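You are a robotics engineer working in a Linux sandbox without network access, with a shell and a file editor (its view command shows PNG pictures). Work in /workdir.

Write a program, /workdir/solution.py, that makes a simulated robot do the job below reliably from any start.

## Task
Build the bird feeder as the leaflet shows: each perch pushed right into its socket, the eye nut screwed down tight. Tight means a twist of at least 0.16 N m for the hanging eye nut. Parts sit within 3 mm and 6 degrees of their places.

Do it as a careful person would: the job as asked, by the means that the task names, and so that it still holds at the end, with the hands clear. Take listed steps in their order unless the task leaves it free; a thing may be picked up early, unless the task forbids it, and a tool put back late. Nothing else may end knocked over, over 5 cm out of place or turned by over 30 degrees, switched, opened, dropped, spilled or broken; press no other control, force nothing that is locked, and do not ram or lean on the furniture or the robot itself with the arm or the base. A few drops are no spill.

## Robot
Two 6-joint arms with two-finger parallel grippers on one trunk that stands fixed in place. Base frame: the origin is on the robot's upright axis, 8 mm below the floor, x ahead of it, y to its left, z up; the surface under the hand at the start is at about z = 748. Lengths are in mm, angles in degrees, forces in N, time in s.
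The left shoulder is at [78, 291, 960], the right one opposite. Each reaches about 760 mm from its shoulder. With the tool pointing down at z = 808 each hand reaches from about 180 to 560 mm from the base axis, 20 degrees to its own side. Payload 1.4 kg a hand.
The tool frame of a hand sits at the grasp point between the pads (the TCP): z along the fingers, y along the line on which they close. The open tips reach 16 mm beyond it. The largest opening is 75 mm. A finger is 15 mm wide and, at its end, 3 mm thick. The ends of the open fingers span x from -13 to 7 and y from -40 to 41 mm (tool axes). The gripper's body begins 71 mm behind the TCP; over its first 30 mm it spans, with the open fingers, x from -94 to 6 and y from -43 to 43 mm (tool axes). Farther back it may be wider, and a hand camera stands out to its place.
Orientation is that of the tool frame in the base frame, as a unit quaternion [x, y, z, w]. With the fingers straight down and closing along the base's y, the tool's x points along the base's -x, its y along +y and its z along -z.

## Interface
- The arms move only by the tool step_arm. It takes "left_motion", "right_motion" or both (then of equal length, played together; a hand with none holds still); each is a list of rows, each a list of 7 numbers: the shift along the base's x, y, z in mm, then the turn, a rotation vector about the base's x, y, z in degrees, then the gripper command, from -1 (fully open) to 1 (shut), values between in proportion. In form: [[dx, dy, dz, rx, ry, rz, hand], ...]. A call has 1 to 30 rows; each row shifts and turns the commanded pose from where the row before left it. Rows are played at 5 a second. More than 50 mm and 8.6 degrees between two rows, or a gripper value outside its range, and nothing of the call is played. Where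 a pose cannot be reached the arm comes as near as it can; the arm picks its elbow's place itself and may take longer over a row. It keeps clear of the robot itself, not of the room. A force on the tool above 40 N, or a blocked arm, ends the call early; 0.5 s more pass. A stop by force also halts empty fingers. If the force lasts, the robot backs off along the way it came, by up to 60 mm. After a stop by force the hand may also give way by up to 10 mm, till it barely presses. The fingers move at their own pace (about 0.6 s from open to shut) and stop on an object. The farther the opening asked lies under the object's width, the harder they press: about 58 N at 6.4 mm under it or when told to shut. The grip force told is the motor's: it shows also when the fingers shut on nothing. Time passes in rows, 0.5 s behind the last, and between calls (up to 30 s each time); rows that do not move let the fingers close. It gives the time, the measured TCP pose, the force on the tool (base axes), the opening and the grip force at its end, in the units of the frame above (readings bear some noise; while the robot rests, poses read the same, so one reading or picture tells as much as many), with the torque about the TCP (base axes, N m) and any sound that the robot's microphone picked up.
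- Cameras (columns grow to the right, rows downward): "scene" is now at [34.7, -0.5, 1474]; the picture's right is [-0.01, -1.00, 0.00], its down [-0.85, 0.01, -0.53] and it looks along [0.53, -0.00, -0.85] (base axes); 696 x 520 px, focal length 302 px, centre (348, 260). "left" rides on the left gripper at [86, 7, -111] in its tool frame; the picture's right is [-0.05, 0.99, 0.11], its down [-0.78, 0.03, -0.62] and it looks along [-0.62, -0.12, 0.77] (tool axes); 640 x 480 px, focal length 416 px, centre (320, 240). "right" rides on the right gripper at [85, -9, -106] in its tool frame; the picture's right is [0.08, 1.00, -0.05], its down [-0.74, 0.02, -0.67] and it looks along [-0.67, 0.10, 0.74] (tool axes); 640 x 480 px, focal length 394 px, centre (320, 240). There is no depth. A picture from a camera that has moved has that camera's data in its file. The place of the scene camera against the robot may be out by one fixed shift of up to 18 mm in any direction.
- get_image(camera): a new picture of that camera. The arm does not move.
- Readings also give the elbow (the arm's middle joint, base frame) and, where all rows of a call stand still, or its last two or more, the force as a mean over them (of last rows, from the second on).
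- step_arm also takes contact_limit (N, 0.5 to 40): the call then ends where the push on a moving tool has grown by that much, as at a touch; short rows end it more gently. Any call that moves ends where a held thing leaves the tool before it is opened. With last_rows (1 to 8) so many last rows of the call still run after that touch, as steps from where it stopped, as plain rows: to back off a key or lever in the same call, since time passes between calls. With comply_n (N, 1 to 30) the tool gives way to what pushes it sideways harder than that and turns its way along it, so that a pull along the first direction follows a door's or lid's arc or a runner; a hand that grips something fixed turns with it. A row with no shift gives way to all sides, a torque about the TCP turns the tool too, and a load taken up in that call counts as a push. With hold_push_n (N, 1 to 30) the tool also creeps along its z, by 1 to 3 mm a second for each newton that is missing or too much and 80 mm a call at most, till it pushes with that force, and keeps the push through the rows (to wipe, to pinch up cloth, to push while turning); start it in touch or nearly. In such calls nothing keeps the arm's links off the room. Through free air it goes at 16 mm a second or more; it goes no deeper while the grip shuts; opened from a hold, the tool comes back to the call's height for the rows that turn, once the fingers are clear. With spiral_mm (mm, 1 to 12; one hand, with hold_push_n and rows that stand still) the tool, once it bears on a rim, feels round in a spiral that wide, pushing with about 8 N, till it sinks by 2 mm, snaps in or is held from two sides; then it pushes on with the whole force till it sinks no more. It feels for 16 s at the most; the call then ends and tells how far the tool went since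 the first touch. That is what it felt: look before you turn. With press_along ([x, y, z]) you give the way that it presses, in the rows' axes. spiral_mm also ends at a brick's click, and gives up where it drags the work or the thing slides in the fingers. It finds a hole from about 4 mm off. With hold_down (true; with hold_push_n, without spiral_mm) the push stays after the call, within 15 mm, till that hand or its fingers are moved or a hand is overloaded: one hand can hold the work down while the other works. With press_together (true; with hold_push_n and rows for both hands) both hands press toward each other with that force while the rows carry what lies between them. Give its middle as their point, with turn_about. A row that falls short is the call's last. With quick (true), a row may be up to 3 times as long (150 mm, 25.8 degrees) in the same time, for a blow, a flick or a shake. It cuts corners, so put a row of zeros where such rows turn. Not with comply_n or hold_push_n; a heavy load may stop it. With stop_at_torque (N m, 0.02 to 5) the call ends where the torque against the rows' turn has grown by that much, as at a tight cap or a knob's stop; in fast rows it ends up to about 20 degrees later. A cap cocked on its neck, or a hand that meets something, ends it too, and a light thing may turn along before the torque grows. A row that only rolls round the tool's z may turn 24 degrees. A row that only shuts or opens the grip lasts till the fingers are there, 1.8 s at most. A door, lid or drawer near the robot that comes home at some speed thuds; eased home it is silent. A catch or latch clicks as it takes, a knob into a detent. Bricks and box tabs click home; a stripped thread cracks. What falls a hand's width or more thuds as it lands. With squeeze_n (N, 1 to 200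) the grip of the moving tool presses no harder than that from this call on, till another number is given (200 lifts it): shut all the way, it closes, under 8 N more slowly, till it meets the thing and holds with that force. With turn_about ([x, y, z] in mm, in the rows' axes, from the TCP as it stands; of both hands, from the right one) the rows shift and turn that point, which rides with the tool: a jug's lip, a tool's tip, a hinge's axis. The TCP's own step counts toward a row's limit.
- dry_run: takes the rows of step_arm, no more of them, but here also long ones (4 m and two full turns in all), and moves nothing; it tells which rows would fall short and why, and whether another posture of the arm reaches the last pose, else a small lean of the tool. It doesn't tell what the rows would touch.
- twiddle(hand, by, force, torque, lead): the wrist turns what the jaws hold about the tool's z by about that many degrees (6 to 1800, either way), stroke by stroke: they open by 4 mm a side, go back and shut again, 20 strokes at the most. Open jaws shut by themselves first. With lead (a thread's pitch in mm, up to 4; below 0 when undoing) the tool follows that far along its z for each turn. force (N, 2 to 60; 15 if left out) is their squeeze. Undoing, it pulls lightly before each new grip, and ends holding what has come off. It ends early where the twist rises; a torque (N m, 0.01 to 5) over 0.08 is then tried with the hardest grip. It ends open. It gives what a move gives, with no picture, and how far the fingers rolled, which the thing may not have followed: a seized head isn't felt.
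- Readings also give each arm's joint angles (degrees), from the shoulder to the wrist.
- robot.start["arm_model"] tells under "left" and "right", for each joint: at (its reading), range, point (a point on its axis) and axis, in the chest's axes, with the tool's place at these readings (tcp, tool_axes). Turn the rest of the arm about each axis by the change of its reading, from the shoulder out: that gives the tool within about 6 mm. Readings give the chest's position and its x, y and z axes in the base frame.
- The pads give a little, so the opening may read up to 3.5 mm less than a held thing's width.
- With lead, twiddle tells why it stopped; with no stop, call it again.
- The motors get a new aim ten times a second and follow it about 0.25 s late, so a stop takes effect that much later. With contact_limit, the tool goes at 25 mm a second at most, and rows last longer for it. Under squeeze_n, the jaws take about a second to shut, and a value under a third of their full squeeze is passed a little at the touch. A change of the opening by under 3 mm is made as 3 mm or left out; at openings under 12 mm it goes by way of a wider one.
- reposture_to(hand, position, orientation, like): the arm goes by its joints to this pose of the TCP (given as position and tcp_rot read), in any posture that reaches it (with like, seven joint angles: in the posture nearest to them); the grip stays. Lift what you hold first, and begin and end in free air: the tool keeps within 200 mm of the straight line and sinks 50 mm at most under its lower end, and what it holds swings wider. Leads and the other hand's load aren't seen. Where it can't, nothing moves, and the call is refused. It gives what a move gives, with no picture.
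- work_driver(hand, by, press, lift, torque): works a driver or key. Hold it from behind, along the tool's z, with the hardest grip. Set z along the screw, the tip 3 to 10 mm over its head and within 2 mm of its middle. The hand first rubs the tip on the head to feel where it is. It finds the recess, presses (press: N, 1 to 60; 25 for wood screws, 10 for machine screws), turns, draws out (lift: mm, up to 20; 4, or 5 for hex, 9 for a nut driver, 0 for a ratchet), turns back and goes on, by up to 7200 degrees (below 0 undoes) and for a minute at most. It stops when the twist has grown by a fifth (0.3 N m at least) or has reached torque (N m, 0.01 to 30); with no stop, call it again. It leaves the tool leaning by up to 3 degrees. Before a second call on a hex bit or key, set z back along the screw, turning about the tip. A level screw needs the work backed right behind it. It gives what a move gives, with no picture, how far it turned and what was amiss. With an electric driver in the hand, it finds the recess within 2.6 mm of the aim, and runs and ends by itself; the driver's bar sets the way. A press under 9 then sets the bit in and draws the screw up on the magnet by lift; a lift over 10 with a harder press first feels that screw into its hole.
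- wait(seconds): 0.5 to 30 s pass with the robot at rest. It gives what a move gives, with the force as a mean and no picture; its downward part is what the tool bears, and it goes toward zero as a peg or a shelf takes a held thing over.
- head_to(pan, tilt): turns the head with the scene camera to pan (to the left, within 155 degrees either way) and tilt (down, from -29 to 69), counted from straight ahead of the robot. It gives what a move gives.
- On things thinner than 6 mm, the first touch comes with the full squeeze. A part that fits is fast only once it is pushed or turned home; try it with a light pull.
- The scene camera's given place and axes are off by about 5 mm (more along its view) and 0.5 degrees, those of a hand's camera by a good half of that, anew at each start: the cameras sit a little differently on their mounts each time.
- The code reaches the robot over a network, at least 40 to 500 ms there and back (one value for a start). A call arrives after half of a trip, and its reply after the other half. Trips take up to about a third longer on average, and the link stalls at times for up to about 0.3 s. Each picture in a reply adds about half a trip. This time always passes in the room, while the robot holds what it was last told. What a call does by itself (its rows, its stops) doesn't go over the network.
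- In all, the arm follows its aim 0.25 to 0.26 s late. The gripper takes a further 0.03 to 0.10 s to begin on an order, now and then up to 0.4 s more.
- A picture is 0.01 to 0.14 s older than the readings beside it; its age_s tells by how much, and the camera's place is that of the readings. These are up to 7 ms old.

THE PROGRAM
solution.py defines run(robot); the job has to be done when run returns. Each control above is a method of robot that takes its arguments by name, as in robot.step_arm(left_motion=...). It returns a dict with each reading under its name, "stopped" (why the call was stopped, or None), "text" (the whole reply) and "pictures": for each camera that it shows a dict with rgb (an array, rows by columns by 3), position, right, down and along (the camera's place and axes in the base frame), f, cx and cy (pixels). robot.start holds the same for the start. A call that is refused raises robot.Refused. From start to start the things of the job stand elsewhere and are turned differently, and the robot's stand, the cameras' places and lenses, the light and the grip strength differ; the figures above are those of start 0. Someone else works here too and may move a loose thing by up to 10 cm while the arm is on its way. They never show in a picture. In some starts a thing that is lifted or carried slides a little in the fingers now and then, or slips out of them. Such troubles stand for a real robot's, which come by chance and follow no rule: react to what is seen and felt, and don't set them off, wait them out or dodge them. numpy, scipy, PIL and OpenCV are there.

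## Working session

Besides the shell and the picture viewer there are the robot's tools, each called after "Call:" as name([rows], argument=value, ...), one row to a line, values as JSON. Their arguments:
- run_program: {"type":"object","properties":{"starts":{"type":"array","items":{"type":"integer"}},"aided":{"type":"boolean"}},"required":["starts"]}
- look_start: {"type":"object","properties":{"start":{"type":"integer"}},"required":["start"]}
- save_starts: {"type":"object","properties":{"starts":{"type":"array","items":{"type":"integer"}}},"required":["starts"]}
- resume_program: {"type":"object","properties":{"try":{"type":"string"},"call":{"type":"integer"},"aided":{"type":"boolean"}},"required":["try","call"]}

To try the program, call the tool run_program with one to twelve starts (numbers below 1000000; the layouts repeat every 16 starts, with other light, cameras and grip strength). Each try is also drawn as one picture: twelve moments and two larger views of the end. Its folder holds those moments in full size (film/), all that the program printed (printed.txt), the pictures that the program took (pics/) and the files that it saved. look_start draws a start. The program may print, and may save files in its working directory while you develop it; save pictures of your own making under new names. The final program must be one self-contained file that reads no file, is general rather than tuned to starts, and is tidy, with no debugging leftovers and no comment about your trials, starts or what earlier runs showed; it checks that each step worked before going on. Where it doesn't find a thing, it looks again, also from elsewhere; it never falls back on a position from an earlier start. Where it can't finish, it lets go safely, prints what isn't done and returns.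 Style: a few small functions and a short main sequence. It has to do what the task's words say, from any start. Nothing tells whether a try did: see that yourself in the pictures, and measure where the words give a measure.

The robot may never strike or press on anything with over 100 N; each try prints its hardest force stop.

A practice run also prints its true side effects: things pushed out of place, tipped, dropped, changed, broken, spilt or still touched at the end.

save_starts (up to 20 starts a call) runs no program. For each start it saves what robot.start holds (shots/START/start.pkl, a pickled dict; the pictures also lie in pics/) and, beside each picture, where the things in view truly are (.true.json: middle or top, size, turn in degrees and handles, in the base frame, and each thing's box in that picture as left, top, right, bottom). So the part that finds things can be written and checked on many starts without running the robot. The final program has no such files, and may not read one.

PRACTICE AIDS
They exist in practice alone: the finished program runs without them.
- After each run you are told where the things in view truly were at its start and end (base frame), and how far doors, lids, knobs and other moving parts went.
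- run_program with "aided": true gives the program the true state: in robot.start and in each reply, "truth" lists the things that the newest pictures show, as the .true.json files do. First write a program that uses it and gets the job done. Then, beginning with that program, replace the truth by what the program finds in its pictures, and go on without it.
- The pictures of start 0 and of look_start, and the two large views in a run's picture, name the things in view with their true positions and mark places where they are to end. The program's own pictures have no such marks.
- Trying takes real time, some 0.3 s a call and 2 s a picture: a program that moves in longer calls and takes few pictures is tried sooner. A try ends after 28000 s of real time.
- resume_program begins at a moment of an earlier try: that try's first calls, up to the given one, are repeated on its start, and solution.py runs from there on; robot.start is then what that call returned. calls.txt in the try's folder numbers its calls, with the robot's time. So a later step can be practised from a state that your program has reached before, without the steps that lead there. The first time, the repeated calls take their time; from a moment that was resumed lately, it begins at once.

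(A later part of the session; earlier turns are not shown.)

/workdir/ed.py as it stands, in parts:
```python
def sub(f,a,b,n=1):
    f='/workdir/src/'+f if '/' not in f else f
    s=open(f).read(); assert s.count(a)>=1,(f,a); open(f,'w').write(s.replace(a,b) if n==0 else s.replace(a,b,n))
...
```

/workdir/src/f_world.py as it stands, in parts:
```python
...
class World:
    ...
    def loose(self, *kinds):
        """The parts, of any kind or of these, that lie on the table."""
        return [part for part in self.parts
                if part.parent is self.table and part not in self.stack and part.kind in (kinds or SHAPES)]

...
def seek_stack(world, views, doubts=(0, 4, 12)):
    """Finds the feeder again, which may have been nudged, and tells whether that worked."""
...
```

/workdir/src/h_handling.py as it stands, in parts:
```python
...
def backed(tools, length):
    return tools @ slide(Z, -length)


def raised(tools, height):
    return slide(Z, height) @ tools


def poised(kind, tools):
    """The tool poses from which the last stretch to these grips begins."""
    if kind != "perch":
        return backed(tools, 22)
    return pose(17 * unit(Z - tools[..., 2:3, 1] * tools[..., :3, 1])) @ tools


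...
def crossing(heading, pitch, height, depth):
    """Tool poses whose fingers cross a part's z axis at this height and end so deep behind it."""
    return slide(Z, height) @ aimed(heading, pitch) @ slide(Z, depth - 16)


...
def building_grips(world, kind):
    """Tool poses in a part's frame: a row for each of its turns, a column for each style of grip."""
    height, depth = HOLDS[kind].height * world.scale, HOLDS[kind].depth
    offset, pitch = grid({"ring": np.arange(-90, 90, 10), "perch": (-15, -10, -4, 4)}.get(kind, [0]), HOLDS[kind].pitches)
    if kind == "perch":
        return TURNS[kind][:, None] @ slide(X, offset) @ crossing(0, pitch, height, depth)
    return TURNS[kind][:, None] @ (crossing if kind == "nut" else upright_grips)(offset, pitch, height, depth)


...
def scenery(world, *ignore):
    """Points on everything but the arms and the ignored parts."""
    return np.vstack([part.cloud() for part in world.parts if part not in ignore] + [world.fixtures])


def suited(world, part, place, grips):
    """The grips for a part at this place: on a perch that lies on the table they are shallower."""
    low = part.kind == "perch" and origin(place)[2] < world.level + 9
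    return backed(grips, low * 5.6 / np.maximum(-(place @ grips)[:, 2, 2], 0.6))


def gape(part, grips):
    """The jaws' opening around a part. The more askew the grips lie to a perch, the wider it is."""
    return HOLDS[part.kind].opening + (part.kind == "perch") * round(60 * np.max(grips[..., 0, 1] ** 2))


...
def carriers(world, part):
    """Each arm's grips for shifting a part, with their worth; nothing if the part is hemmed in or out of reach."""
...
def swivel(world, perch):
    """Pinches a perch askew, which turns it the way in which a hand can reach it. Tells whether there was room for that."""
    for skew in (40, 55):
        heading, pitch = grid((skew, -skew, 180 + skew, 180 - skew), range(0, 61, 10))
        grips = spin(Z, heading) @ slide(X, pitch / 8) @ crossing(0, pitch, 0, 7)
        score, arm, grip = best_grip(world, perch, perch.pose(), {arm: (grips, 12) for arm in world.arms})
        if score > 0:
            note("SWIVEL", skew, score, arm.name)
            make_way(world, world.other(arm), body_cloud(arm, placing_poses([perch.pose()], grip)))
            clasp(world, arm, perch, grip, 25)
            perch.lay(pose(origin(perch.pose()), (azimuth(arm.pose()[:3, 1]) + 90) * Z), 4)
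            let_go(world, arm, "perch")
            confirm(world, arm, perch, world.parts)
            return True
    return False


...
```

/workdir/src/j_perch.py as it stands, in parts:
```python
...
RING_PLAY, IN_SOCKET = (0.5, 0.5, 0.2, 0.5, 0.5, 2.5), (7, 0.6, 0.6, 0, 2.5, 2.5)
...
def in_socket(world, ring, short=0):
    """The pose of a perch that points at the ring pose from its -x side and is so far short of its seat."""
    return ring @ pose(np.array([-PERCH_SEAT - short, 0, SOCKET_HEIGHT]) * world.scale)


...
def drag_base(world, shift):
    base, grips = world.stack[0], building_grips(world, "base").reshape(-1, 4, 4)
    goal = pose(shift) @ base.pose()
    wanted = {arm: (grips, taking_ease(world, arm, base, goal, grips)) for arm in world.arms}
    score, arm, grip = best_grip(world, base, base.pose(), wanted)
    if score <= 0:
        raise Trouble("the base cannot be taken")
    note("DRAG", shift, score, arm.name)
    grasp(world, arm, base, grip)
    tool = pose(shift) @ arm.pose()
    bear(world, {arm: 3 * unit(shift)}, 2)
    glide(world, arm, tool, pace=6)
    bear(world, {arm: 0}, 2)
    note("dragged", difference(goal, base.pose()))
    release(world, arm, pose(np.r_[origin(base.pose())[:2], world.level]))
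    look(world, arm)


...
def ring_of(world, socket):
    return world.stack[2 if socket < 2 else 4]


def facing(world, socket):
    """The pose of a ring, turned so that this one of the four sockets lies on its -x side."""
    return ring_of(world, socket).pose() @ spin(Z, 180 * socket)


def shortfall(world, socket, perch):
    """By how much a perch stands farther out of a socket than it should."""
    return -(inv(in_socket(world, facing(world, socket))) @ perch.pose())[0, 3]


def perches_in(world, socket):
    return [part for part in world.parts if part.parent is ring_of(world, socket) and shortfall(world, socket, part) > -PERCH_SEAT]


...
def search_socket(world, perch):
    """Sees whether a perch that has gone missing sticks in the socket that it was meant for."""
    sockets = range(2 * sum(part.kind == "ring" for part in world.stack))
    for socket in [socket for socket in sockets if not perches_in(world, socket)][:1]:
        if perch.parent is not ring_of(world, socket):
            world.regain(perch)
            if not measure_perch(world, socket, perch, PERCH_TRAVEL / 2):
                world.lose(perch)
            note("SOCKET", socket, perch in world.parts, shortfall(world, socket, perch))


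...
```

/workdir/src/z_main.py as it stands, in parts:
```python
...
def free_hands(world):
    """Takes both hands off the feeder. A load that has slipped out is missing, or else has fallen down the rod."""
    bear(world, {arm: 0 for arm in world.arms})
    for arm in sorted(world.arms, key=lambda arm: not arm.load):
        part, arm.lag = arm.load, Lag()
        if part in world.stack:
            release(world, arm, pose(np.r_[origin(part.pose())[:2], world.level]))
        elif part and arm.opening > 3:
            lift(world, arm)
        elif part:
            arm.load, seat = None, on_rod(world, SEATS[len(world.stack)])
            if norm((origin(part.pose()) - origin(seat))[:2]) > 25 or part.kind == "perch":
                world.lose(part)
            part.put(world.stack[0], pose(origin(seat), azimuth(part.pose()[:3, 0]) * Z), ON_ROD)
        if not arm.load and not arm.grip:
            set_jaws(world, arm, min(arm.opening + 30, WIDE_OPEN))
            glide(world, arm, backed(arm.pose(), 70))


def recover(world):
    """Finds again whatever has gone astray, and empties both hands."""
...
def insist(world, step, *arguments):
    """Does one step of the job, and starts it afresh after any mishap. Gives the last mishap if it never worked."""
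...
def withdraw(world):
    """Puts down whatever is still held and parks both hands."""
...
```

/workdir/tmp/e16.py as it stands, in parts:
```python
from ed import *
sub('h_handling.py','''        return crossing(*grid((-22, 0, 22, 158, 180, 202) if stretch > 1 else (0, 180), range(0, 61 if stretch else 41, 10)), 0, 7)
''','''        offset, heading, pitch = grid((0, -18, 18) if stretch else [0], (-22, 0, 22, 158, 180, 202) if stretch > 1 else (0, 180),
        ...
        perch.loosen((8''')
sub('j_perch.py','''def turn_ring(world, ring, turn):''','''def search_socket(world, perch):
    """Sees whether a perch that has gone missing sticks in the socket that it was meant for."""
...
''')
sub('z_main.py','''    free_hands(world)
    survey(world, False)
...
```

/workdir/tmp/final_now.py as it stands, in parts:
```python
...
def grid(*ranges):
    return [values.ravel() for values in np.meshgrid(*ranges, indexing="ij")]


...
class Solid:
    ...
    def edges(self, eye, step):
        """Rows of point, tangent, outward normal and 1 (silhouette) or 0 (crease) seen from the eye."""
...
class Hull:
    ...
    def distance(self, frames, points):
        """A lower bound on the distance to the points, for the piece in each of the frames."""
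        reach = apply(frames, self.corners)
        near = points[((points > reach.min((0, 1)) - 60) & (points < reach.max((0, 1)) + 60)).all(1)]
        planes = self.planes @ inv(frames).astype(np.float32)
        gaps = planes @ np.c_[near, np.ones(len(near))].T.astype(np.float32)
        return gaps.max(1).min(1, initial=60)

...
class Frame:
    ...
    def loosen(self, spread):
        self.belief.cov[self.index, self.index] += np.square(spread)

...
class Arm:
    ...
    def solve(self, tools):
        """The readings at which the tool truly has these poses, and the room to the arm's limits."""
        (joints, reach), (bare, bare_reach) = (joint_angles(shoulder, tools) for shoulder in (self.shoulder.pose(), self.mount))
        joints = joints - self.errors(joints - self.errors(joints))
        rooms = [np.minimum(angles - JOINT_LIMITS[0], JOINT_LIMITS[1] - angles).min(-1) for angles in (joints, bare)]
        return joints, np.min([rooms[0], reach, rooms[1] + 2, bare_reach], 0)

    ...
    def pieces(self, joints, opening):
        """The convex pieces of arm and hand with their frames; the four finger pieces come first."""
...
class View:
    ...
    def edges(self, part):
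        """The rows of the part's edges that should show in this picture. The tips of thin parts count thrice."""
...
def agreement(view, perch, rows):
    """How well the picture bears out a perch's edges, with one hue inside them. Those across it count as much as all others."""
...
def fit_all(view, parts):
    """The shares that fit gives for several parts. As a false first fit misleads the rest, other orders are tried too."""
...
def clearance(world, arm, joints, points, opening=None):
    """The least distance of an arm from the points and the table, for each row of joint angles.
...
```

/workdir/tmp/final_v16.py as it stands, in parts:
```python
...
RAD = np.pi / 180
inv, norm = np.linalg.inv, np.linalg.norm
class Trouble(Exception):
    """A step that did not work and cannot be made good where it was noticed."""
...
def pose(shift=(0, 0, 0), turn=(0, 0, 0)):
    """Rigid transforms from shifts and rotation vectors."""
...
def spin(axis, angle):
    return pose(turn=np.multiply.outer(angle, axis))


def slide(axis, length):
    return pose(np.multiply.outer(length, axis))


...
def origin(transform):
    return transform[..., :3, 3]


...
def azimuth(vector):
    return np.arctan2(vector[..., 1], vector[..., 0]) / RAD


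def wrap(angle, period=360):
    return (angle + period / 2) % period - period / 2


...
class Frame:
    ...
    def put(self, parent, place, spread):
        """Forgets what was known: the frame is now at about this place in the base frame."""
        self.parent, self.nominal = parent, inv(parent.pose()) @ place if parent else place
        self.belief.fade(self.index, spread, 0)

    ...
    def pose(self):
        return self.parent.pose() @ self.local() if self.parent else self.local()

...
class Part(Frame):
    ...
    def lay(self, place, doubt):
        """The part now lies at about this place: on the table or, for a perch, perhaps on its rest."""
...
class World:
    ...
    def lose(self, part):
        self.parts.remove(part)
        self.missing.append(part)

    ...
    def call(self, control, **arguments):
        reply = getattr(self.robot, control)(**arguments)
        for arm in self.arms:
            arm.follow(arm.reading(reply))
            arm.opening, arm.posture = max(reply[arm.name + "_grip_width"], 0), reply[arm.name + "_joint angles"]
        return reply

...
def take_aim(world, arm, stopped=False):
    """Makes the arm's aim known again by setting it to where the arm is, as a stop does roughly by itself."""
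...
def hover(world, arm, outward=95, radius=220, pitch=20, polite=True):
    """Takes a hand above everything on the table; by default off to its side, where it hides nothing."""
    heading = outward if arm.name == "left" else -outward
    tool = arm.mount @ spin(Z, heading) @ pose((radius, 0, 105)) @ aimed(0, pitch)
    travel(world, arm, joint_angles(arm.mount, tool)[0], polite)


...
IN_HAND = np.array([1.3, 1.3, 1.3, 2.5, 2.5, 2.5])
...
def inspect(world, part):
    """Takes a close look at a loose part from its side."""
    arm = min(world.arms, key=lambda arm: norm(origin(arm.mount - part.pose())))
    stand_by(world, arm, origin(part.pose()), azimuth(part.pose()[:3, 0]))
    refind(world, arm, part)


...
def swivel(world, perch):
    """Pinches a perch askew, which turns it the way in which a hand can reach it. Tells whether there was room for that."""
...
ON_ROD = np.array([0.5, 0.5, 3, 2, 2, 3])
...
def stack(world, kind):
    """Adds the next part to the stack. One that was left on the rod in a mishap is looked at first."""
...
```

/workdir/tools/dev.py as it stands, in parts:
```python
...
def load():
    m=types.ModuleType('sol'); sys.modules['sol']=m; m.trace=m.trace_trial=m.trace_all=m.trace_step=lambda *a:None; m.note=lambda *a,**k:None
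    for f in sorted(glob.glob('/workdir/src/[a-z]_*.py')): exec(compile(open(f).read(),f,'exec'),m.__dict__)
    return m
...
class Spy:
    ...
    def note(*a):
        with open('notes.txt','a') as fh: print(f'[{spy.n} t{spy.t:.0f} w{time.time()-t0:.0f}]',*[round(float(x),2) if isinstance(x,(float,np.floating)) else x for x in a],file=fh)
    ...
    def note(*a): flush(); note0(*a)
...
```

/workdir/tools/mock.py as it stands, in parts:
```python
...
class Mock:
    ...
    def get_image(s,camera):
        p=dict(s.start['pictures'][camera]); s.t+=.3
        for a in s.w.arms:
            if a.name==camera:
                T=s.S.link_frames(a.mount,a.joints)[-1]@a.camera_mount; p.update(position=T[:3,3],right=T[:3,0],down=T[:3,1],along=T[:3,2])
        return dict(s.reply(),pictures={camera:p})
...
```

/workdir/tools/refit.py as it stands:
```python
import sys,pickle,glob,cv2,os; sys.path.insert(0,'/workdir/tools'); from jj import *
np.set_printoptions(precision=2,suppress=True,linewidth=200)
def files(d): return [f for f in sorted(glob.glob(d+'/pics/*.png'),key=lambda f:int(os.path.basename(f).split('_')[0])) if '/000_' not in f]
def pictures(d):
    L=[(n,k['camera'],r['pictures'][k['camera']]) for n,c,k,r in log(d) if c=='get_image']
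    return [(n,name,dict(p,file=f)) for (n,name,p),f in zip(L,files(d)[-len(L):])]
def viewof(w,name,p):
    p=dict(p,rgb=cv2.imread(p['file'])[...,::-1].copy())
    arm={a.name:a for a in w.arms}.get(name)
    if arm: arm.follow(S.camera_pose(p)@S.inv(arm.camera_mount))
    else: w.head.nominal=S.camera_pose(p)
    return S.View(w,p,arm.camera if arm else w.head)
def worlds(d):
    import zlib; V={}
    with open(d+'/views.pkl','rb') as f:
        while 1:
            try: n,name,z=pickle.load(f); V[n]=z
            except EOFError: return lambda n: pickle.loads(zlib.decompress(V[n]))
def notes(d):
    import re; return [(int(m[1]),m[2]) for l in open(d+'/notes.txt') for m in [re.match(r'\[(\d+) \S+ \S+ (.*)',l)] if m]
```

```bash
cd /workdir && export OMP_NUM_THREADS=1 PYTHONPATH=$PYTHONPATH:/workdir:/workdir/tools && cat > tmp/tsock.py <<'EOF'
from refit import *
import re
for d in sorted(glob.glob('runs/053*'))+sorted(glob.glob('runs/055*')):
    W=worlds(d); P={n:(name,p) for n,name,p in pictures(d)}; out=[]
    for n,t in notes(d):
        if t.startswith('PERCHED') and n in P:
            w=W(n); k=len([p for p in w.parts if p.kind=='perch' and p.parent is not w.table])
            if k not in (1,3): continue
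            row=[]
            for socket in (k-1,k):
                w=W(n); v=viewof(w,*P[n]); S.seek_stack(w,[v])
                perch=(S.perches_in(w,socket) or w.loose('perch'))[0]; g=9.65
                perch.put(S.ring_of(w,socket),S.in_socket(w,S.facing(w,socket),g)@S.DROOP,S.IN_SOCKET); perch.loosen(g*np.array([.5,.25,.2,0,.3,.4]))
                sh=S.fit_all(v,[perch])[perch] or 0; ag=sh and S.agreement(v,perch,v.edges(perch))
                row.append('%.2f/%.2f/%.0f%s'%(sh,ag,S.shortfall(w,socket,perch),'*' if sh>.7 and ag>.53 else ''))
            out.append(' e:'.join(row))
    print(d[-3:],' | '.join(out),flush=True)
EOF
python tmp/tsock.py
```

```text
176 0.83/0.70/-0* e:0.00/0.00/10 | 0.85/0.60/-0* e:0.81/0.69/-12*
177 0.93/0.76/1* e:0.62/0.40/13 | 1.00/0.74/-0* e:0.00/0.00/9
178 0.94/0.66/4* e:0.55/0.16/17 | 0.85/0.90/3* e:0.00/0.00/10 | 0.79/0.50/-2 e:0.56/0.14/17 | 0.90/0.61/1* e:0.62/0.50/4
179 0.99/0.71/0* e:0.73/0.55/26* | 0.79/0.69/-1* e:0.75/0.47/-11
181 0.93/0.81/0* e:0.56/0.21/16 | 0.91/0.59/1* e:0.00/0.00/10
183 0.83/0.59/1* e:0.58/0.40/8 | 0.96/0.63/0* e:0.75/0.60/12*
184 0.96/0.79/0* e:0.64/0.25/7 | 0.91/0.62/1* e:0.78/0.53/13*
185 0.91/0.76/-0* e:0.65/0.27/20 | 0.90/0.62/0* e:0.78/0.67/21*
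187 0.95/0.87/-0* e:0.00/0.00/10 | 0.93/0.72/-1* e:0.00/0.00/10
188 0.81/0.57/0* e:0.60/0.24/10 | 0.77/0.56/-2* e:0.81/0.56/4*
190 0.95/0.70/0* e:0.72/0.39/24 | 0.98/0.94/-0* e:0.89/0.42/11
191 0.96/0.71/0* e:0.78/0.28/10 | 0.95/0.64/0* e:0.61/0.29/30
206 0.67/0.44/-0 e:0.00/0.00/10 | 0.89/0.84/1* e:0.00/0.00/10 | 0.63/0.29/0 e:0.64/0.29/6 | 0.93/0.62/4* e:0.00/0.00/10 | 0.78/0.83/-1* e:0.78/0.72/-3*
211 0.86/0.49/0 e:0.79/0.64/1* | 0.94/0.75/1* e:0.70/0.33/13
```

```bash
cd /workdir && cat tmp/loader.py tools/aid.py; grep -n "def stack" -A45 src/i_stack.py; grep -n "^SEATS\|^ON_ROD" src/*.py; grep LINE runs/055_start211/notes.txt
```

```text
import os; os.environ.setdefault("OMP_NUM_THREADS","1"); os.environ.setdefault("OPENBLAS_NUM_THREADS","1")
import sys; sys.dont_write_bytecode=True; sys.path.insert(0,'/workdir/tools')
def run(robot):
    import dev; S=dev.load(); ns=S.__dict__; ns['dev']=dev
    exec(compile(open('/workdir/exp.py').read(),'/workdir/exp.py','exec'),ns)
    try: ns['experiment'](dev.rig(S,robot))
    except BaseException:
        import traceback; S.note(traceback.format_exc()); print(traceback.format_exc().splitlines()[-1])
"""truth-based stand-in for scan; used by the mock only"""
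def truth_pose(w,t):
    k=dev.KIND[t['name']]; c=np.array(t['centre'],float); s=w.scale
    if k=='perch': return pose(c,(0,0,t['yaw']))
    if k=='nut': return pose(c,(0,0,t['yaw']))@spin(X,106)@slide(Z,-22*s)
    return pose([*c[:2],t['foot_top_z'][0]],(0,0,t['yaw']))
def scan(w,arm,standard):
    th=w.robot.r.th; w.grain=spin(Z,wrap([t for t in th if t['name']=='perch rest'][0]['yaw'],90)+90)[:3,0]
    for part in list(w.missing):
        for t in th:
            if dev.KIND.get(t['name'])!=part.kind: continue
            T=truth_pose(w,t)
            if any(p.kind==part.kind and norm(origin(p.pose())-origin(T))<22 for p in w.parts): continue
            part.lay(T,1); w.missing.remove(part); w.parts.append(part); break
101:def stack(world, kind):
102-    """Adds the next part to the stack. One that was left on the rod in a mishap is looked at first."""
103-    base = world.stack[0]
104-    begun = [part for part in world.parts if part.parent is base and part not in world.stack]
105-    part = min(begun or world.loose(kind), key=lambda part: (tipped(part), norm(origin(part.pose() - base.pose()))))
106-    if begun:
107-        for arm in world.arms:
108-            stand_by(world, arm, part.point(0, 0, 15), 0)
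109-        if accept(world, part):
110-            return
111-    thread(world, part)
112-    if not accept(world, part):
113-        raise Trouble(f"the {kind} is not on its seat")
114-
src/i_stack.py:4:SEATS = (0, 3.9, 4.7, 55.9, 99.3, 150.5, 192.8, 199.3, 239)
src/i_stack.py:7:ON_ROD = np.array([0.5, 0.5, 3, 2, 2, 3])
[30 t62 w71] LINE 100 [0 0 0 0 0 0 0 3 4 3 6 5 4 0 0 0 0 1]
```

```bash
cd /workdir && export OMP_NUM_THREADS=1 PYTHONPATH=$PYTHONPATH:/workdir:/workdir/tools && cat > tmp/e16b.py <<'EOF'
from ed import *
sub('j_perch.py','''    """Sees whether a perch that has gone missing sticks in the socket that it was meant for."""
    sockets = range(2 * sum(part.kind == "ring" for part in world.stack))
    for socket in [socket for socket in sockets if not perches_in(world, socket)][:1]:
        if perch.parent is not ring_of(world, socket):
''','''    """Sees whether a perch that has gone missing near a free socket sticks in it."""
    for socket in range(2 * sum(part.kind == "ring" for part in world.stack)):
        near = norm(origin(perch.pose() - in_socket(world, facing(world, socket)))) < 55
        if near and not perches_in(world, socket) and perch.parent is not ring_of(world, socket):
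''')
sub('j_perch.py','''    if score <= 0:
        raise Trouble("a perch cannot be taken again")''','''    if score <= 0:
        if world.retries > 2:
            world.lose(perch)
        raise Trouble("a perch cannot be taken again")''')
sub('z_main.py','''            if norm((origin(part.pose()) - origin(seat))[:2]) > 25 or part.kind == "perch":
                world.lose(part)
            part.put(world.stack[0], pose(origin(seat), azimuth(part.pose()[:3, 0]) * Z), ON_ROD)
''','''            if norm((origin(part.pose()) - origin(seat))[:2]) > 25 or part.kind == "perch":
                part.put(world.table, part.pose(), IN_HAND)
                world.lose(part)
            else:
                part.put(world.stack[0], pose(origin(seat), azimuth(part.pose()[:3, 0]) * Z), ON_ROD)
''')
EOF
python tmp/e16b.py; python tools/build.py tmp/final_v16.py
cat > exp.py <<'EOF'
def experiment(robot):
    import pickle
    late=robot.start['t']>1000
    world=w=pickle.load(open('/workdir/runs/055_start211/ck_%s.pkl'%('third_perch' if late else 'first_perch'),'rb'))[0]; w.robot=robot
    w.call('head_to',pan=0,tilt=56)
    for a in w.arms:
        a.grip=75 if a.opening>60 else round(a.opening); take_aim(w,a)
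    for a in w.arms: hover(w,a)
    th=robot.get_image(camera='scene')['truth']; th=th['things'] if isinstance(th,dict) else th
    note([(t['name'],t['centre'],t['yaw']) for t in th])
    of=lambda k:[t for t in th if dev.KIND.get(t['name'])==k]
    base=w.stack[0]; b=np.array(of('base')[0]['centre']); R=lambda t:norm((np.array(t['centre'])-b)[:2])
    base.put(w.table,pose(np.r_[b[:2],w.level],azimuth(base.pose()[:3,0])*Z),(4,4,.05,.05,.05,0))
    for ring,t in zip(w.stack[2::2],sorted([t for t in of('ring') if R(t)<20],key=lambda t:t['centre'][2])):
        ring.put(base,ring.pose()@spin(Z,wrap(t['yaw']-azimuth(ring.pose()[:3,0]),180)),RING_PLAY)
        if ring.pose()[1,0]>0: ring.put(base,ring.pose()@spin(Z,180),RING_PLAY)
    for k in ('roof','lid','nut','tube','ring'):
        for p,t in zip(w.loose(k),[t for t in of(k) if R(t)>30]):
            c=np.array(t['centre'],float); p.lay(pose(c,(0,0,t['yaw']))@spin(X,106)@slide(Z,-22*w.scale) if k=='nut' else pose([*c[:2],w.level],(0,0,t['yaw'])),4)
    L=w.loose('perch'); T=[t for t in of('perch') if R(t)>100]
    for p,t in zip(L,T): p.lay(pose([*t['centre'][:2],w.level+(4 if late else 16)],(0,0,t['yaw'])),4)
    if not late:
        L[-1].put(w.table,in_socket(w,facing(w,1),17),IN_HAND); w.lose(L[-1])
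    w.retries=1; recover(w)
    note('STEP'); m=insist(w,fit_perch,3 if late else 1); print('result',m)
    if not late:
        p=w.loose('perch')[0]; w.retries=0
        def far(place):
            return 8*(norm(origin(place)[:2]-(640,-30))<70 or norm(origin(place)[:2]-(420,130))<70)
        print(insist(w,relay,p,far))
        for i in range(5):
            print('swivel',insist(w,lambda w:swivel(w,p)))
            note('after',origin(p.pose()),azimuth(p.pose()[:3,0]),[(t['centre'],t['yaw']) for t in robot.any['truth'] if t['name']=='wooden perch'])
    withdraw(w); robot.get_image(camera='scene'); note('DONE')
EOF
python - <<'EOF'
from tr import *
L=log('/workdir/runs/055_start211'); r=[r for n,c,k,r in L if c=='get_image'][0]; print(type(r['truth']), str(r['truth'])[:300])
import inspect; print(inspect.getsource(truth))
EOF
```

```text
2518 lines; longest 141 ; over 120: 45
<class 'list'> [{'name': 'feeder base', 'centre': [528.0, 56.0, 877.0], 'size': [146.0, 146.0, 258.0], 'yaw': 102.0, 'tilt': 0, 'foot_top_z': [748.0, 1006.0]}, {'name': 'seed cone', 'centre': [348.0, 401.0, 766.0], 'size': [40.0, 40.0, 37.0], 'yaw': 148.0, 'tilt': 0, 'foot_top_z': [748.0, 784.0]}, {'name': 'port r
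def truth(r):
    th=r.get('truth'); return (th['things'] if isinstance(th,dict) else th) or []
```

Call:
resume_program(try="054_start211", call=206, aided=true)

```text
start 211: the program ran to its end; ended at 817 s after 156 calls; force stops 0; side effects: none; picture: runs/056_start211/film.png
truly, at the start (base frame, mm): feeder base middle [528.0, 56.0, 877.0], turned 102.0 degrees; seed cone middle [348.0, 401.0, 766.0], turned 148.0 degrees; port ring middle [538.0, 329.0, 778.0], turned 7.0 degrees; wooden perch middle [415.0, -125.0, 763.0], turned -93.0 degrees; wooden perch middle [452.0, -127.0, 763.0], turned 87.0 degrees; seed tube middle [483.0, 235.0, 774.0], turned 26.0 degrees; port ring middle [490.0, 419.0, 778.0], turned 49.0 degrees; wooden perch middle [489.0, -129.0, 763.0], turned -93.0 degrees; wooden perch middle [527.0, -131.0, 763.0], turned -91.0 degrees; seed tube middle [445.0, 526.0, 774.0], turned -17.0 degrees; tube lid middle [607.0, -241.0, 760.0], turned -165.0 degrees; rain roof middle [435.0, -279.0, 767.0], turned 172.0 degrees; hanging eye nut middle [601.0, -124.0, 756.0], turned -21.0 degrees; perch rest middle [471.0, -128.0, 755.0], turned -93.0 degrees
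truly, at the end (base frame, mm): feeder base middle [528.0, 56.0, 877.0], turned 102.0 degrees; port ring middle [527.0, 56.0, 783.0], turned -79.0 degrees; wooden perch middle [514.0, 124.0, 768.0], turned -78.0 degrees; wooden perch middle [351.0, 64.0, 752.0], turned -9.0 degrees; seed tube middle [483.0, 235.0, 774.0], turned 26.0 degrees; port ring middle [490.0, 419.0, 778.0], turned 49.0 degrees; wooden perch middle [489.0, -129.0, 763.0], turned -93.0 degrees; wooden perch middle [539.0, -10.0, 768.0], turned -80.0 degrees; seed tube middle [445.0, 526.0, 774.0], turned -17.0 degrees; tube lid middle [607.0, -241.0, 760.0], turned -165.0 degrees; rain roof middle [435.0, -279.0, 767.0], turned 172.0 degrees; hanging eye nut middle [601.0, -124.0, 756.0], turned -21.0 degrees
result None
None
swivel None
swivel None
swivel None
swivel None
swivel None
```

Call:
resume_program(try="054_start211", call=545, aided=true)

```text
start 211: the program ran to its end; ended at 1660 s after 145 calls; force stops 0; side effects: none; picture: runs/057_start211/film.png
truly, at the start (base frame, mm): feeder base middle [528.0, 56.0, 877.0], turned 102.0 degrees; seed cone middle [348.0, 401.0, 766.0], turned 148.0 degrees; port ring middle [538.0, 329.0, 778.0], turned 7.0 degrees; wooden perch middle [415.0, -125.0, 763.0], turned -93.0 degrees; wooden perch middle [452.0, -127.0, 763.0], turned 87.0 degrees; seed tube middle [483.0, 235.0, 774.0], turned 26.0 degrees; port ring middle [490.0, 419.0, 778.0], turned 49.0 degrees; wooden perch middle [489.0, -129.0, 763.0], turned -93.0 degrees; wooden perch middle [527.0, -131.0, 763.0], turned -91.0 degrees; seed tube middle [445.0, 526.0, 774.0], turned -17.0 degrees; tube lid middle [607.0, -241.0, 760.0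], turned -165.0 degrees; rain roof middle [435.0, -279.0, 767.0], turned 172.0 degrees; hanging eye nut middle [601.0, -124.0, 756.0], turned -21.0 degrees; perch rest middle [471.0, -128.0, 755.0], turned -93.0 degrees
truly, at the end (base frame, mm): feeder base middle [528.0, 56.0, 877.0], turned 102.0 degrees; port ring middle [527.0, 55.0, 783.0], turned -78.0 degrees; wooden perch middle [512.0, 124.0, 768.0], turned -77.0 degrees; wooden perch middle [515.0, 120.0, 866.0], turned 100.0 degrees; seed tube middle [527.0, 56.0, 833.0], turned 9.0 degrees; port ring middle [527.0, 55.0, 882.0], turned -79.0 degrees; wooden perch middle [541.0, -10.0, 768.0], turned -78.0 degrees; wooden perch middle [540.0, -10.0, 866.0], turned -78.0 degrees; seed tube middle [445.0, 526.0, 774.0], turned -17.0 degrees; tube lid middle [607.0, -241.0, 760.0], turned -165.0 degrees; rain roof middle [451.0, -372.0, 767.0], turned 173.0 degrees; hanging eye nut middle [439.0, -209.0, 756.0], turned -150.0 degrees
result None
```

```bash
cd /workdir; for r in 056 057; do grep -E "TROUBLE|SOCKET|SWIVEL|INSPECT|RELAY|FETCH|PERCH|after|LOST|found|grip |STEP" runs/${r}_start211/notes.txt | cut -c1-230; echo; done
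```

```text
[9 t458 w13] PERCHED 19.5 -78.51 0.64
[11 t466 w21] PERCHED 24.05 -78.72 0.63
[11 t466 w21] SOCKET 1 True 20.48
[21 t492 w47] STEP
[21 t492 w47] PERCH 1 5.71 right
[27 t512 w68] grip perch 6.9 [ 1.32 -0.48  0.59  0.13 -0.24 -0.1 ]
[33 t531 w96] grip ring 59.7 [-0.72  0.47 -2.16  0.05  0.28 -0.22]
[59 t581 w232] PERCHED -0.37 -79.18 0.71
[59 t581 w233] RELAY perch 10.44 left [420.   130.   750.79] -127.72 52
[67 t609 w256] grip perch 6.9 [-0.12  1.14 -2.68  0.1   0.22 -0.03]
[75 t627 w281] SWIVEL 40 14.48 left
[83 t650 w301] grip perch 7.0 [ 3.36 -1.05  0.68 -0.37 -0.54 -0.08]
[87 t655 w308] after [420.93 127.8  750.7 ] 92.39 [([514.0, 124.0, 768.0], -78.0), ([420.0, 129.0, 752.0], -88.0), ([489.0, -129.0, 763.0], -93.0), ([539.0, -10.0, 768.0], -80.0)]
[87 t655 w308] SWIVEL 40 14.48 left
[95 t676 w329] grip perch 7.0 [ 0.76  0.34  1.01 -0.26 -0.18 -0.22]
[99 t681 w335] after [419.16 127.93 750.62] 132.51 [([514.0, 124.0, 768.0], -78.0), ([418.0, 128.0, 752.0], -48.0), ([489.0, -129.0, 763.0], -93.0), ([539.0, -10.0, 768.0], -80.0)]
[99 t681 w335] SWIVEL 40 14.48 left
[103 t694 w355] found perch 2.0 [351.49  61.69 750.75]
[104 t701 w360] TROUBLE the perch is not where it was
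[115 t723 w383] SWIVEL 40 14.15 right
[124 t748 w405] grip perch 7.1 [ 1.34  2.32  0.06  0.37 -0.09  0.08]
[128 t753 w412] after [353.19  61.78 751.01] -88.08 [([514.0, 124.0, 768.0], -78.0), ([352.0, 64.0, 752.0], -88.0), ([489.0, -129.0, 763.0], -93.0), ([539.0, -10.0, 768.0], -80.0)]
[128 t753 w412] SWIVEL 40 14.48 left
[137 t781 w437] grip perch 7.0 [0.06 0.37 1.31 0.12 0.26 0.22]
[141 t786 w443] after [353.83  62.71 750.7 ] 131.3 [([514.0, 124.0, 768.0], -78.0), ([353.0, 62.0, 752.0], -49.0), ([489.0, -129.0, 763.0], -93.0), ([539.0, -10.0, 768.0], -80.0)]
[141 t786 w443] SWIVEL 40 14.48 left
[149 t805 w461] grip perch 7.1 [ 0.56 -0.89  0.03 -0.12 -0.2  -0.12]
[153 t810 w467] after [351.35  63.63 750.79] 171.45 [([514.0, 124.0, 768.0], -78.0), ([351.0, 64.0, 752.0], -9.0), ([489.0, -129.0, 763.0], -93.0), ([539.0, -10.0, 768.0], -80.0)]

[17 t1348 w23] STEP
[17 t1348 w23] PERCH 3 12.76 right
[19 t1354 w32] INSPECT perch [668.87 -24.03 750.77] -89.36
[19 t1354 w32] TROUBLE the perch cannot be taken the right way
[30 t1380 w57] PERCH 3 12.76 right
[33 t1388 w66] INSPECT perch [668.61 -23.54 750.96] -89.42
[33 t1388 w67] TROUBLE the perch cannot be taken the right way
[44 t1413 w91] PERCH 3 12.76 right
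[46 t1418 w99] INSPECT perch [670.13 -23.99 750.19] -87.4
[46 t1418 w99] TROUBLE the perch cannot be taken the right way
[57 t1443 w124] PERCH 3 12.76 right
[59 t1449 w132] INSPECT perch [671.99 -23.79 752.61] -89.71
[59 t1449 w132] TROUBLE the perch cannot be taken the right way
[70 t1474 w157] PERCH 3 12.76 right
[72 t1480 w164] INSPECT perch [665.74 -25.22 753.94] -91.02
[72 t1480 w164] SWIVEL 40 1.44 right
[82 t1512 w194] grip perch 7.0 [-1.64  0.81 -6.2  -0.02 -0.11  0.17]
[86 t1517 w200] FETCH perch 8.02 right 31.07 42.27
[95 t1544 w226] grip perch 6.7 [-0.03 -0.13 -2.32 -0.28  0.1  -0.16]
[110 t1579 w279] grip ring 59.8 [ 0.64 -0.16 -0.16 -0.09 -0.1   0.05]
[142 t1646 w599] PERCHED 0.13 -78.89 0.77
```

```bash
cd /workdir && export OMP_NUM_THREADS=1 PYTHONPATH=$PYTHONPATH:/workdir:/workdir/tools && cat > tmp/t211b.py <<'EOF'
from refit import *
d='runs/057_start211'; W=worlds(d); ns=[n for n,_,_ in pictures(d)]
w=W([n for n in ns if n>19][0]); p=w.loose('perch')[0]; w.retries=0
print(S.origin(p.pose()))
for arm in w.arms:
  print(arm.name,S.norm(S.origin(arm.mount-p.pose())[:2]))
  for skew in (40,48,55,62):
    heading,pitch=S.grid((skew,-skew,180+skew,180-skew),(50,55,60,65,70))
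    g=S.spin(S.Z,heading)@S.slide(S.X,pitch/8)@S.crossing(0,pitch,0,7)
    t=p.pose()@S.suited(w,p,p.pose(),g); st=[t,S.poised('perch',t),S.backed(t,70),S.raised(t,45)]
    J,R=zip(*(arm.solve(x) for x in st)); R=np.array(R)
    C=np.array([S.clearance(w,arm,j,S.scenery(w,p),S.gape(p,g)) for j in J])
    for i in np.argsort(-R.min(0))[:3]: print(skew,heading[i],pitch[i],R[:,i],C[:,i])
EOF
python tmp/t211b.py
```

```text
[668.87 -24.03 750.77]
left 689.7281046044083
40 40 70 [42.12 44.8  52.45 46.3 ] [-52.4  -35.4  -30.22 -22.11]
40 40 65 [36.6  38.29 58.41 39.76] [-37.42 -26.12 -15.69 -23.96]
40 40 60 [25.94 26.95 59.17 27.33] [-30.46 -28.4  -13.29 -16.5 ]
48 48 70 [43.85 46.55 47.54 50.56] [-52.4  -39.72 -32.46 -39.67]
48 48 65 [43.55 44.51 58.46 45.36] [-39.72 -39.68 -27.09 -34.48]
48 48 60 [33.69 34.79 61.26 35.28] [-39.41 -39.44 -30.   -24.73]
55 55 65 [45.2  46.69 56.01 47.54] [-39.79 -39.88 -31.73 -36.6 ]
55 55 70 [44.69 47.39 45.15 51.55] [-52.39 -39.28 -32.28 -39.23]
55 55 60 [37.63 38.76 62.27 39.32] [-39.81 -39.9  -33.06 -34.94]
62 62 65 [45.49 47.36 55.28 48.21] [-39.73 -39.64 -30.93 -35.57]
62 62 70 [44.96 47.67 44.44 51.84] [-52.38 -39.76 -31.33 -39.62]
62 62 60 [38.87 40.02 62.6  40.59] [-39.61 -39.51 -32.73 -35.58]
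right 668.4934281132363
40 140 70 [42.51 45.2  50.64 47.15] [-56.49 -39.49 -32.53 -11.49]
40 140 65 [39.18 40.9  52.8  41.93] [-41.13 -24.13 -11.53   3.87]
40 140 60 [28.88 29.93 55.2  30.34] [-25.43  -8.43   9.58  -2.43]
48 132 65 [45.25 46.78 58.32 47.63] [-41.14 -24.14 -11.54   2.18]
48 132 70 [44.59 47.3  47.32 51.48] [-56.5  -39.5  -32.54 -11.5 ]
48 132 60 [38.98 40.14 61.5  40.71] [-25.44  -8.44   5.04   2.89]
55 125 65 [46.48 49.04 54.73 50.77] [-41.14 -24.14 -11.55   1.5 ]
55 125 70 [45.73 48.46 43.81 52.68] [-56.5  -39.5  -32.55 -11.5 ]
55 125 60 [43.36 44.01 62.96 44.37] [-25.44  -8.44  -3.5    6.44]
62 118 65 [47.13 49.7  52.88 52.45] [-41.15 -24.15 -11.56  -7.28]
62 118 60 [45.13 45.79 63.73 46.16] [-25.45  -8.45  -3.25   4.2 ]
62 118 70 [46.34 49.08 41.98 53.32] [-56.51 -39.51 -32.56 -11.51]
```

```bash
cd /workdir && export OMP_NUM_THREADS=1 PYTHONPATH=$PYTHONPATH:/workdir:/workdir/tools && sed -i 's/(50,55,60,65,70)/(36,40,44,47,50)/; s/in w.arms:/in w.arms[1:]:/; s/\[:3\]: print/[:5]: print/; s/(40,48,55,62)/(32,40,48,55)/' tmp/t211b.py && python tmp/t211b.py
```

```text
[668.87 -24.03 750.77]
right 668.4934281132363
32 148 50 [-10.13 -10.28  25.75 -11.73] [ 1.14  1.15 13.84  2.3 ]
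32 148 47 [-18.98 -19.38  14.67 -21.2 ] [ 1.82  5.07 11.59  3.59]
32 148 44 [-28.17 -28.77   3.16 -30.93] [-4.23  9.43  7.4   7.26]
32 148 40 [-40.86 -41.71 -12.78 -44.24] [-22.27  11.73  10.77  12.31]
32 148 36 [-53.99 -55.04 -29.29 -57.88] [-44.59  16.43  17.03  18.01]
40 140 50 [ 1.84  1.78 42.91 -0.03] [-2.43 -1.4  16.82 -1.32]
40 140 47 [-7.71 -8.02 31.91 -9.74] [-0.82  0.21 16.81  1.07]
40 140 44 [-17.65 -18.19  19.15 -20.26] [1.52 3.67 9.14 4.07]
40 140 40 [-31.43 -32.24   1.47 -34.7 ] [-13.65   8.76   5.34   8.18]
40 140 36 [-45.74 -46.76 -16.84 -49.55] [-34.62  11.96  11.96  12.11]
48 132 50 [10.73 10.74 50.03  9.52] [-1.65 -3.95 18.32  1.62]
48 132 47 [ 0.67 -0.22 43.32 -4.86] [-2.21 -1.43 18.32 -0.87]
48 132 44 [ -9.82 -10.31  31.24 -12.31] [ 0.8  -0.1  17.19  3.43]
48 132 40 [-24.4  -25.16  12.25 -27.58] [-7.94  5.27 10.26  6.11]
48 132 36 [-39.57 -40.56  -7.42 -43.31] [-27.57  10.06   9.13  11.08]
55 125 50 [15.99 16.05 53.91 14.89] [ 0.86 -4.93 27.64 -2.35]
55 125 47 [ 5.63  5.42 47.4   3.84] [-0.48 -6.23 18.56  1.48]
55 125 44 [-5.18 -5.64 38.47 -7.6 ] [ 1.05 -4.87 18.33  1.12]
55 125 40 [-20.23 -20.97  18.71 -23.35] [-4.88 -0.4  11.1  -0.74]
55 125 36 [-35.91 -36.87  -4.85 -39.6 ] [-23.59   6.86   9.03   3.21]
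```

```bash
cd /workdir && export OMP_NUM_THREADS=1 PYTHONPATH=$PYTHONPATH:/workdir:/workdir/tools && cat > tmp/e16c.py <<'EOF'
from ed import *
sub('h_handling.py','''    for skew in (40, 55):
        heading, pitch = grid((skew, -skew, 180 + skew, 180 - skew), range(0, 61, 10))
        grips = spin(Z, heading) @''','''    for skew in (32, 40, 48, 55):
        offset, heading, pitch = grid(range(-18, 19, 9), (skew, -skew, 180 + skew, 180 - skew), (0, 20, *range(40, 53, 2)))
        grips = slide(X, offset * np.cos(skew * RAD)) @ spin(Z, heading) @''')
EOF
python tmp/e16c.py; cat > tmp/t211c.py <<'EOF'
from refit import *
d='runs/057_start211'; W=worlds(d); ns=[n for n,_,_ in pictures(d)]
w=W([n for n in ns if n>19][0]); p=w.loose('perch')[0]; w.retries=0
class E(Exception): pass
def note(*a):
    if a[0]=='SWIVEL': raise E(a[1])
S.note=note
def how():
    if S.carriers(w,p): return '.'
    try: S.swivel(w,p); return 'X'
    except E as e: return str(e.args[0]//8)
print(how())
for x in (700,670,640,610):
    row=[]
    for y in (-330,-150,-80,-24,150,220,300):
        s=''
        for yaw in range(0,180,30):
            p.lay(S.pose((x,y,w.level),(0,0,yaw)),1); s+=how()
        row.append(s)
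    print(x,*row)
EOF
time python tmp/t211c.py
```

```text
X
700 ..6XX. ..XXX. X.XXX. X.XXXX .5XXX. ..XXX. ..XXX.
670 ...6.. ...64. ...65. 4.4XX4 .466.. ..56.. ...6..
640 ...4.. ...... ...44. ...465 .56... ..4... ......
610 ...... ...... ....4. ....56 .55... ..5... ......
real	0m8.823s
user	0m8.767s
sys	0m0.047s
```

```bash
cd /workdir && export OMP_NUM_THREADS=1 PYTHONPATH=$PYTHONPATH:/workdir:/workdir/tools && cat > tmp/t211d.py <<'EOF'
from refit import *
d='runs/057_start211'; W=worlds(d); ns=[n for n,_,_ in pictures(d)]
w=W([n for n in ns if n>19][0]); p=w.loose('perch')[0]; w.retries=0; arm=w.arms[1]; pts=S.scenery(w,p)
for skew in (40,48,55,62):
    offset,heading,pitch=S.grid(range(-24,25,8),[180-skew],range(40,53,2))
    g=S.slide(S.X,offset)@S.spin(S.Z,heading)@S.slide(S.X,pitch/8)@S.crossing(0,pitch,0,7)
    t=p.pose()@S.suited(w,p,p.pose(),g); st=[t,S.poised('perch',t),S.backed(t,70),S.raised(t,45)]
    J,R=zip(*(arm.solve(x) for x in st)); R=np.array(R)
    C=np.array([S.clearance(w,arm,j,pts,S.gape(p,g)) for j in J])
    for i in np.argsort(-np.minimum(R.min(0)-3,C.min(0)))[:3]:
        k=C[:,i].argmin(); D=[h.distance(f,pts)[0] for h,f in arm.pieces(J[k][i:i+1],S.gape(p,g))]
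        print(skew,offset[i],pitch[i],R[:,i].min(),C[:,i],np.argmin(D),min(D))
EOF
python tmp/t211d.py
```

```text
40 0 52 7.063588353448495 [-1.59 -0.55 16.82  0.18] 3 -1.587738
40 24 52 13.260421646821271 [-1.82 -2.52 20.61 -2.02] 3 -2.518982
40 0 50 -0.027366165828510702 [-2.43 -1.4  16.82 -1.32] 3 -2.4348145
48 -8 52 13.91142312672406 [-0.37  1.96 24.26  1.96] 3 1.0354004
48 24 50 16.583326970164705 [-1.46 -0.28 22.72 -0.21] 7 -1.4577637
48 -8 50 6.9561587919840235 [-1.46 -1.57 24.26 -1.49] 3 -1.5660706
55 -8 52 19.248022167665738 [-1.96  0.33 24.38  0.33] 7 -1.9554749
55 -8 50 12.104118444368964 [-2.28  0.33 24.82  1.16] 7 -2.2789001
55 -8 48 4.769803985119381 [-2.38  0.15 24.82 -0.19] 7 -2.3804321
62 16 50 23.549103445756998 [ 2.93  2.93 30.15  2.92] 3 2.9238281
62 16 48 16.12119201333593 [ 1.89  2.37 29.42  2.03] 3 1.8891602
62 8 50 20.751618132878548 [-0.9   2.1  24.11  2.18] 7 -0.9035034
```

```bash
cd /workdir && export OMP_NUM_THREADS=1 PYTHONPATH=$PYTHONPATH:/workdir:/workdir/tools && cat > tmp/e16d.py <<'EOF'
from ed import *
sub('h_handling.py','(32, 40, 48, 55):','(32, 40, 48, 55, 62):')
sub('h_handling.py','grid(range(-18, 19, 9), (skew','grid((0, -8, 8, -16, 16), (skew')
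sub('h_handling.py','slide(X, offset * np.cos(skew * RAD))','slide(X, offset)')
EOF
python tmp/e16d.py; python tmp/t211c.py; cp tmp/exp_full.py exp.py; python tools/build.py tmp/final_v16.py; time tools/mall.sh 3 8 14 15 2>&1 | cut -c1-220
```

```text
7
700 ..6X6. ..6XX. X.6X6. X.XXXX .XXXX. ..6X6. ..7X7.
670 ...5.. ...64. ...65. 4.4674 .466.. ..56.. ...6..
640 ...4.. ...... ...44. ...465 .56... ..4... ......
610 ...... ...... ....4. ....56 .55... ..5... ......
2518 lines; longest 141 ; over 120: 46
3: 100 [0 0 0 0 0 0 0 4 4 4 5 5 2 0 0 0 0 0] R:nut 0 [597 t1107 w19] DONE 
8: 80 [0 0 0 0 0 1 4 5 6 5 1 3 0 0 2 0 1 0] R:tube nut 0 [612 t1146 w23] DONE 
14: 110 [0 0 0 0 0 0 0 0 0 3 0 4 2 2 0 0 0 0] R:nut 0 [585 t1095 w18] DONE 
15: 120 [0 0 1 0 1 0 0 0 0 2 0 2 2 0 0 0 0 0] R:nut 1 [598 t1114 w19] DONE 
real	0m42.482s
user	1m17.836s
sys	0m1.212s
```

```bash
cd /workdir && python tools/build.py solution.py && rm -rf tmp/src_v16 && cp -r src tmp/src_v16
```

```text
2518 lines; longest 141 ; over 120: 46
```

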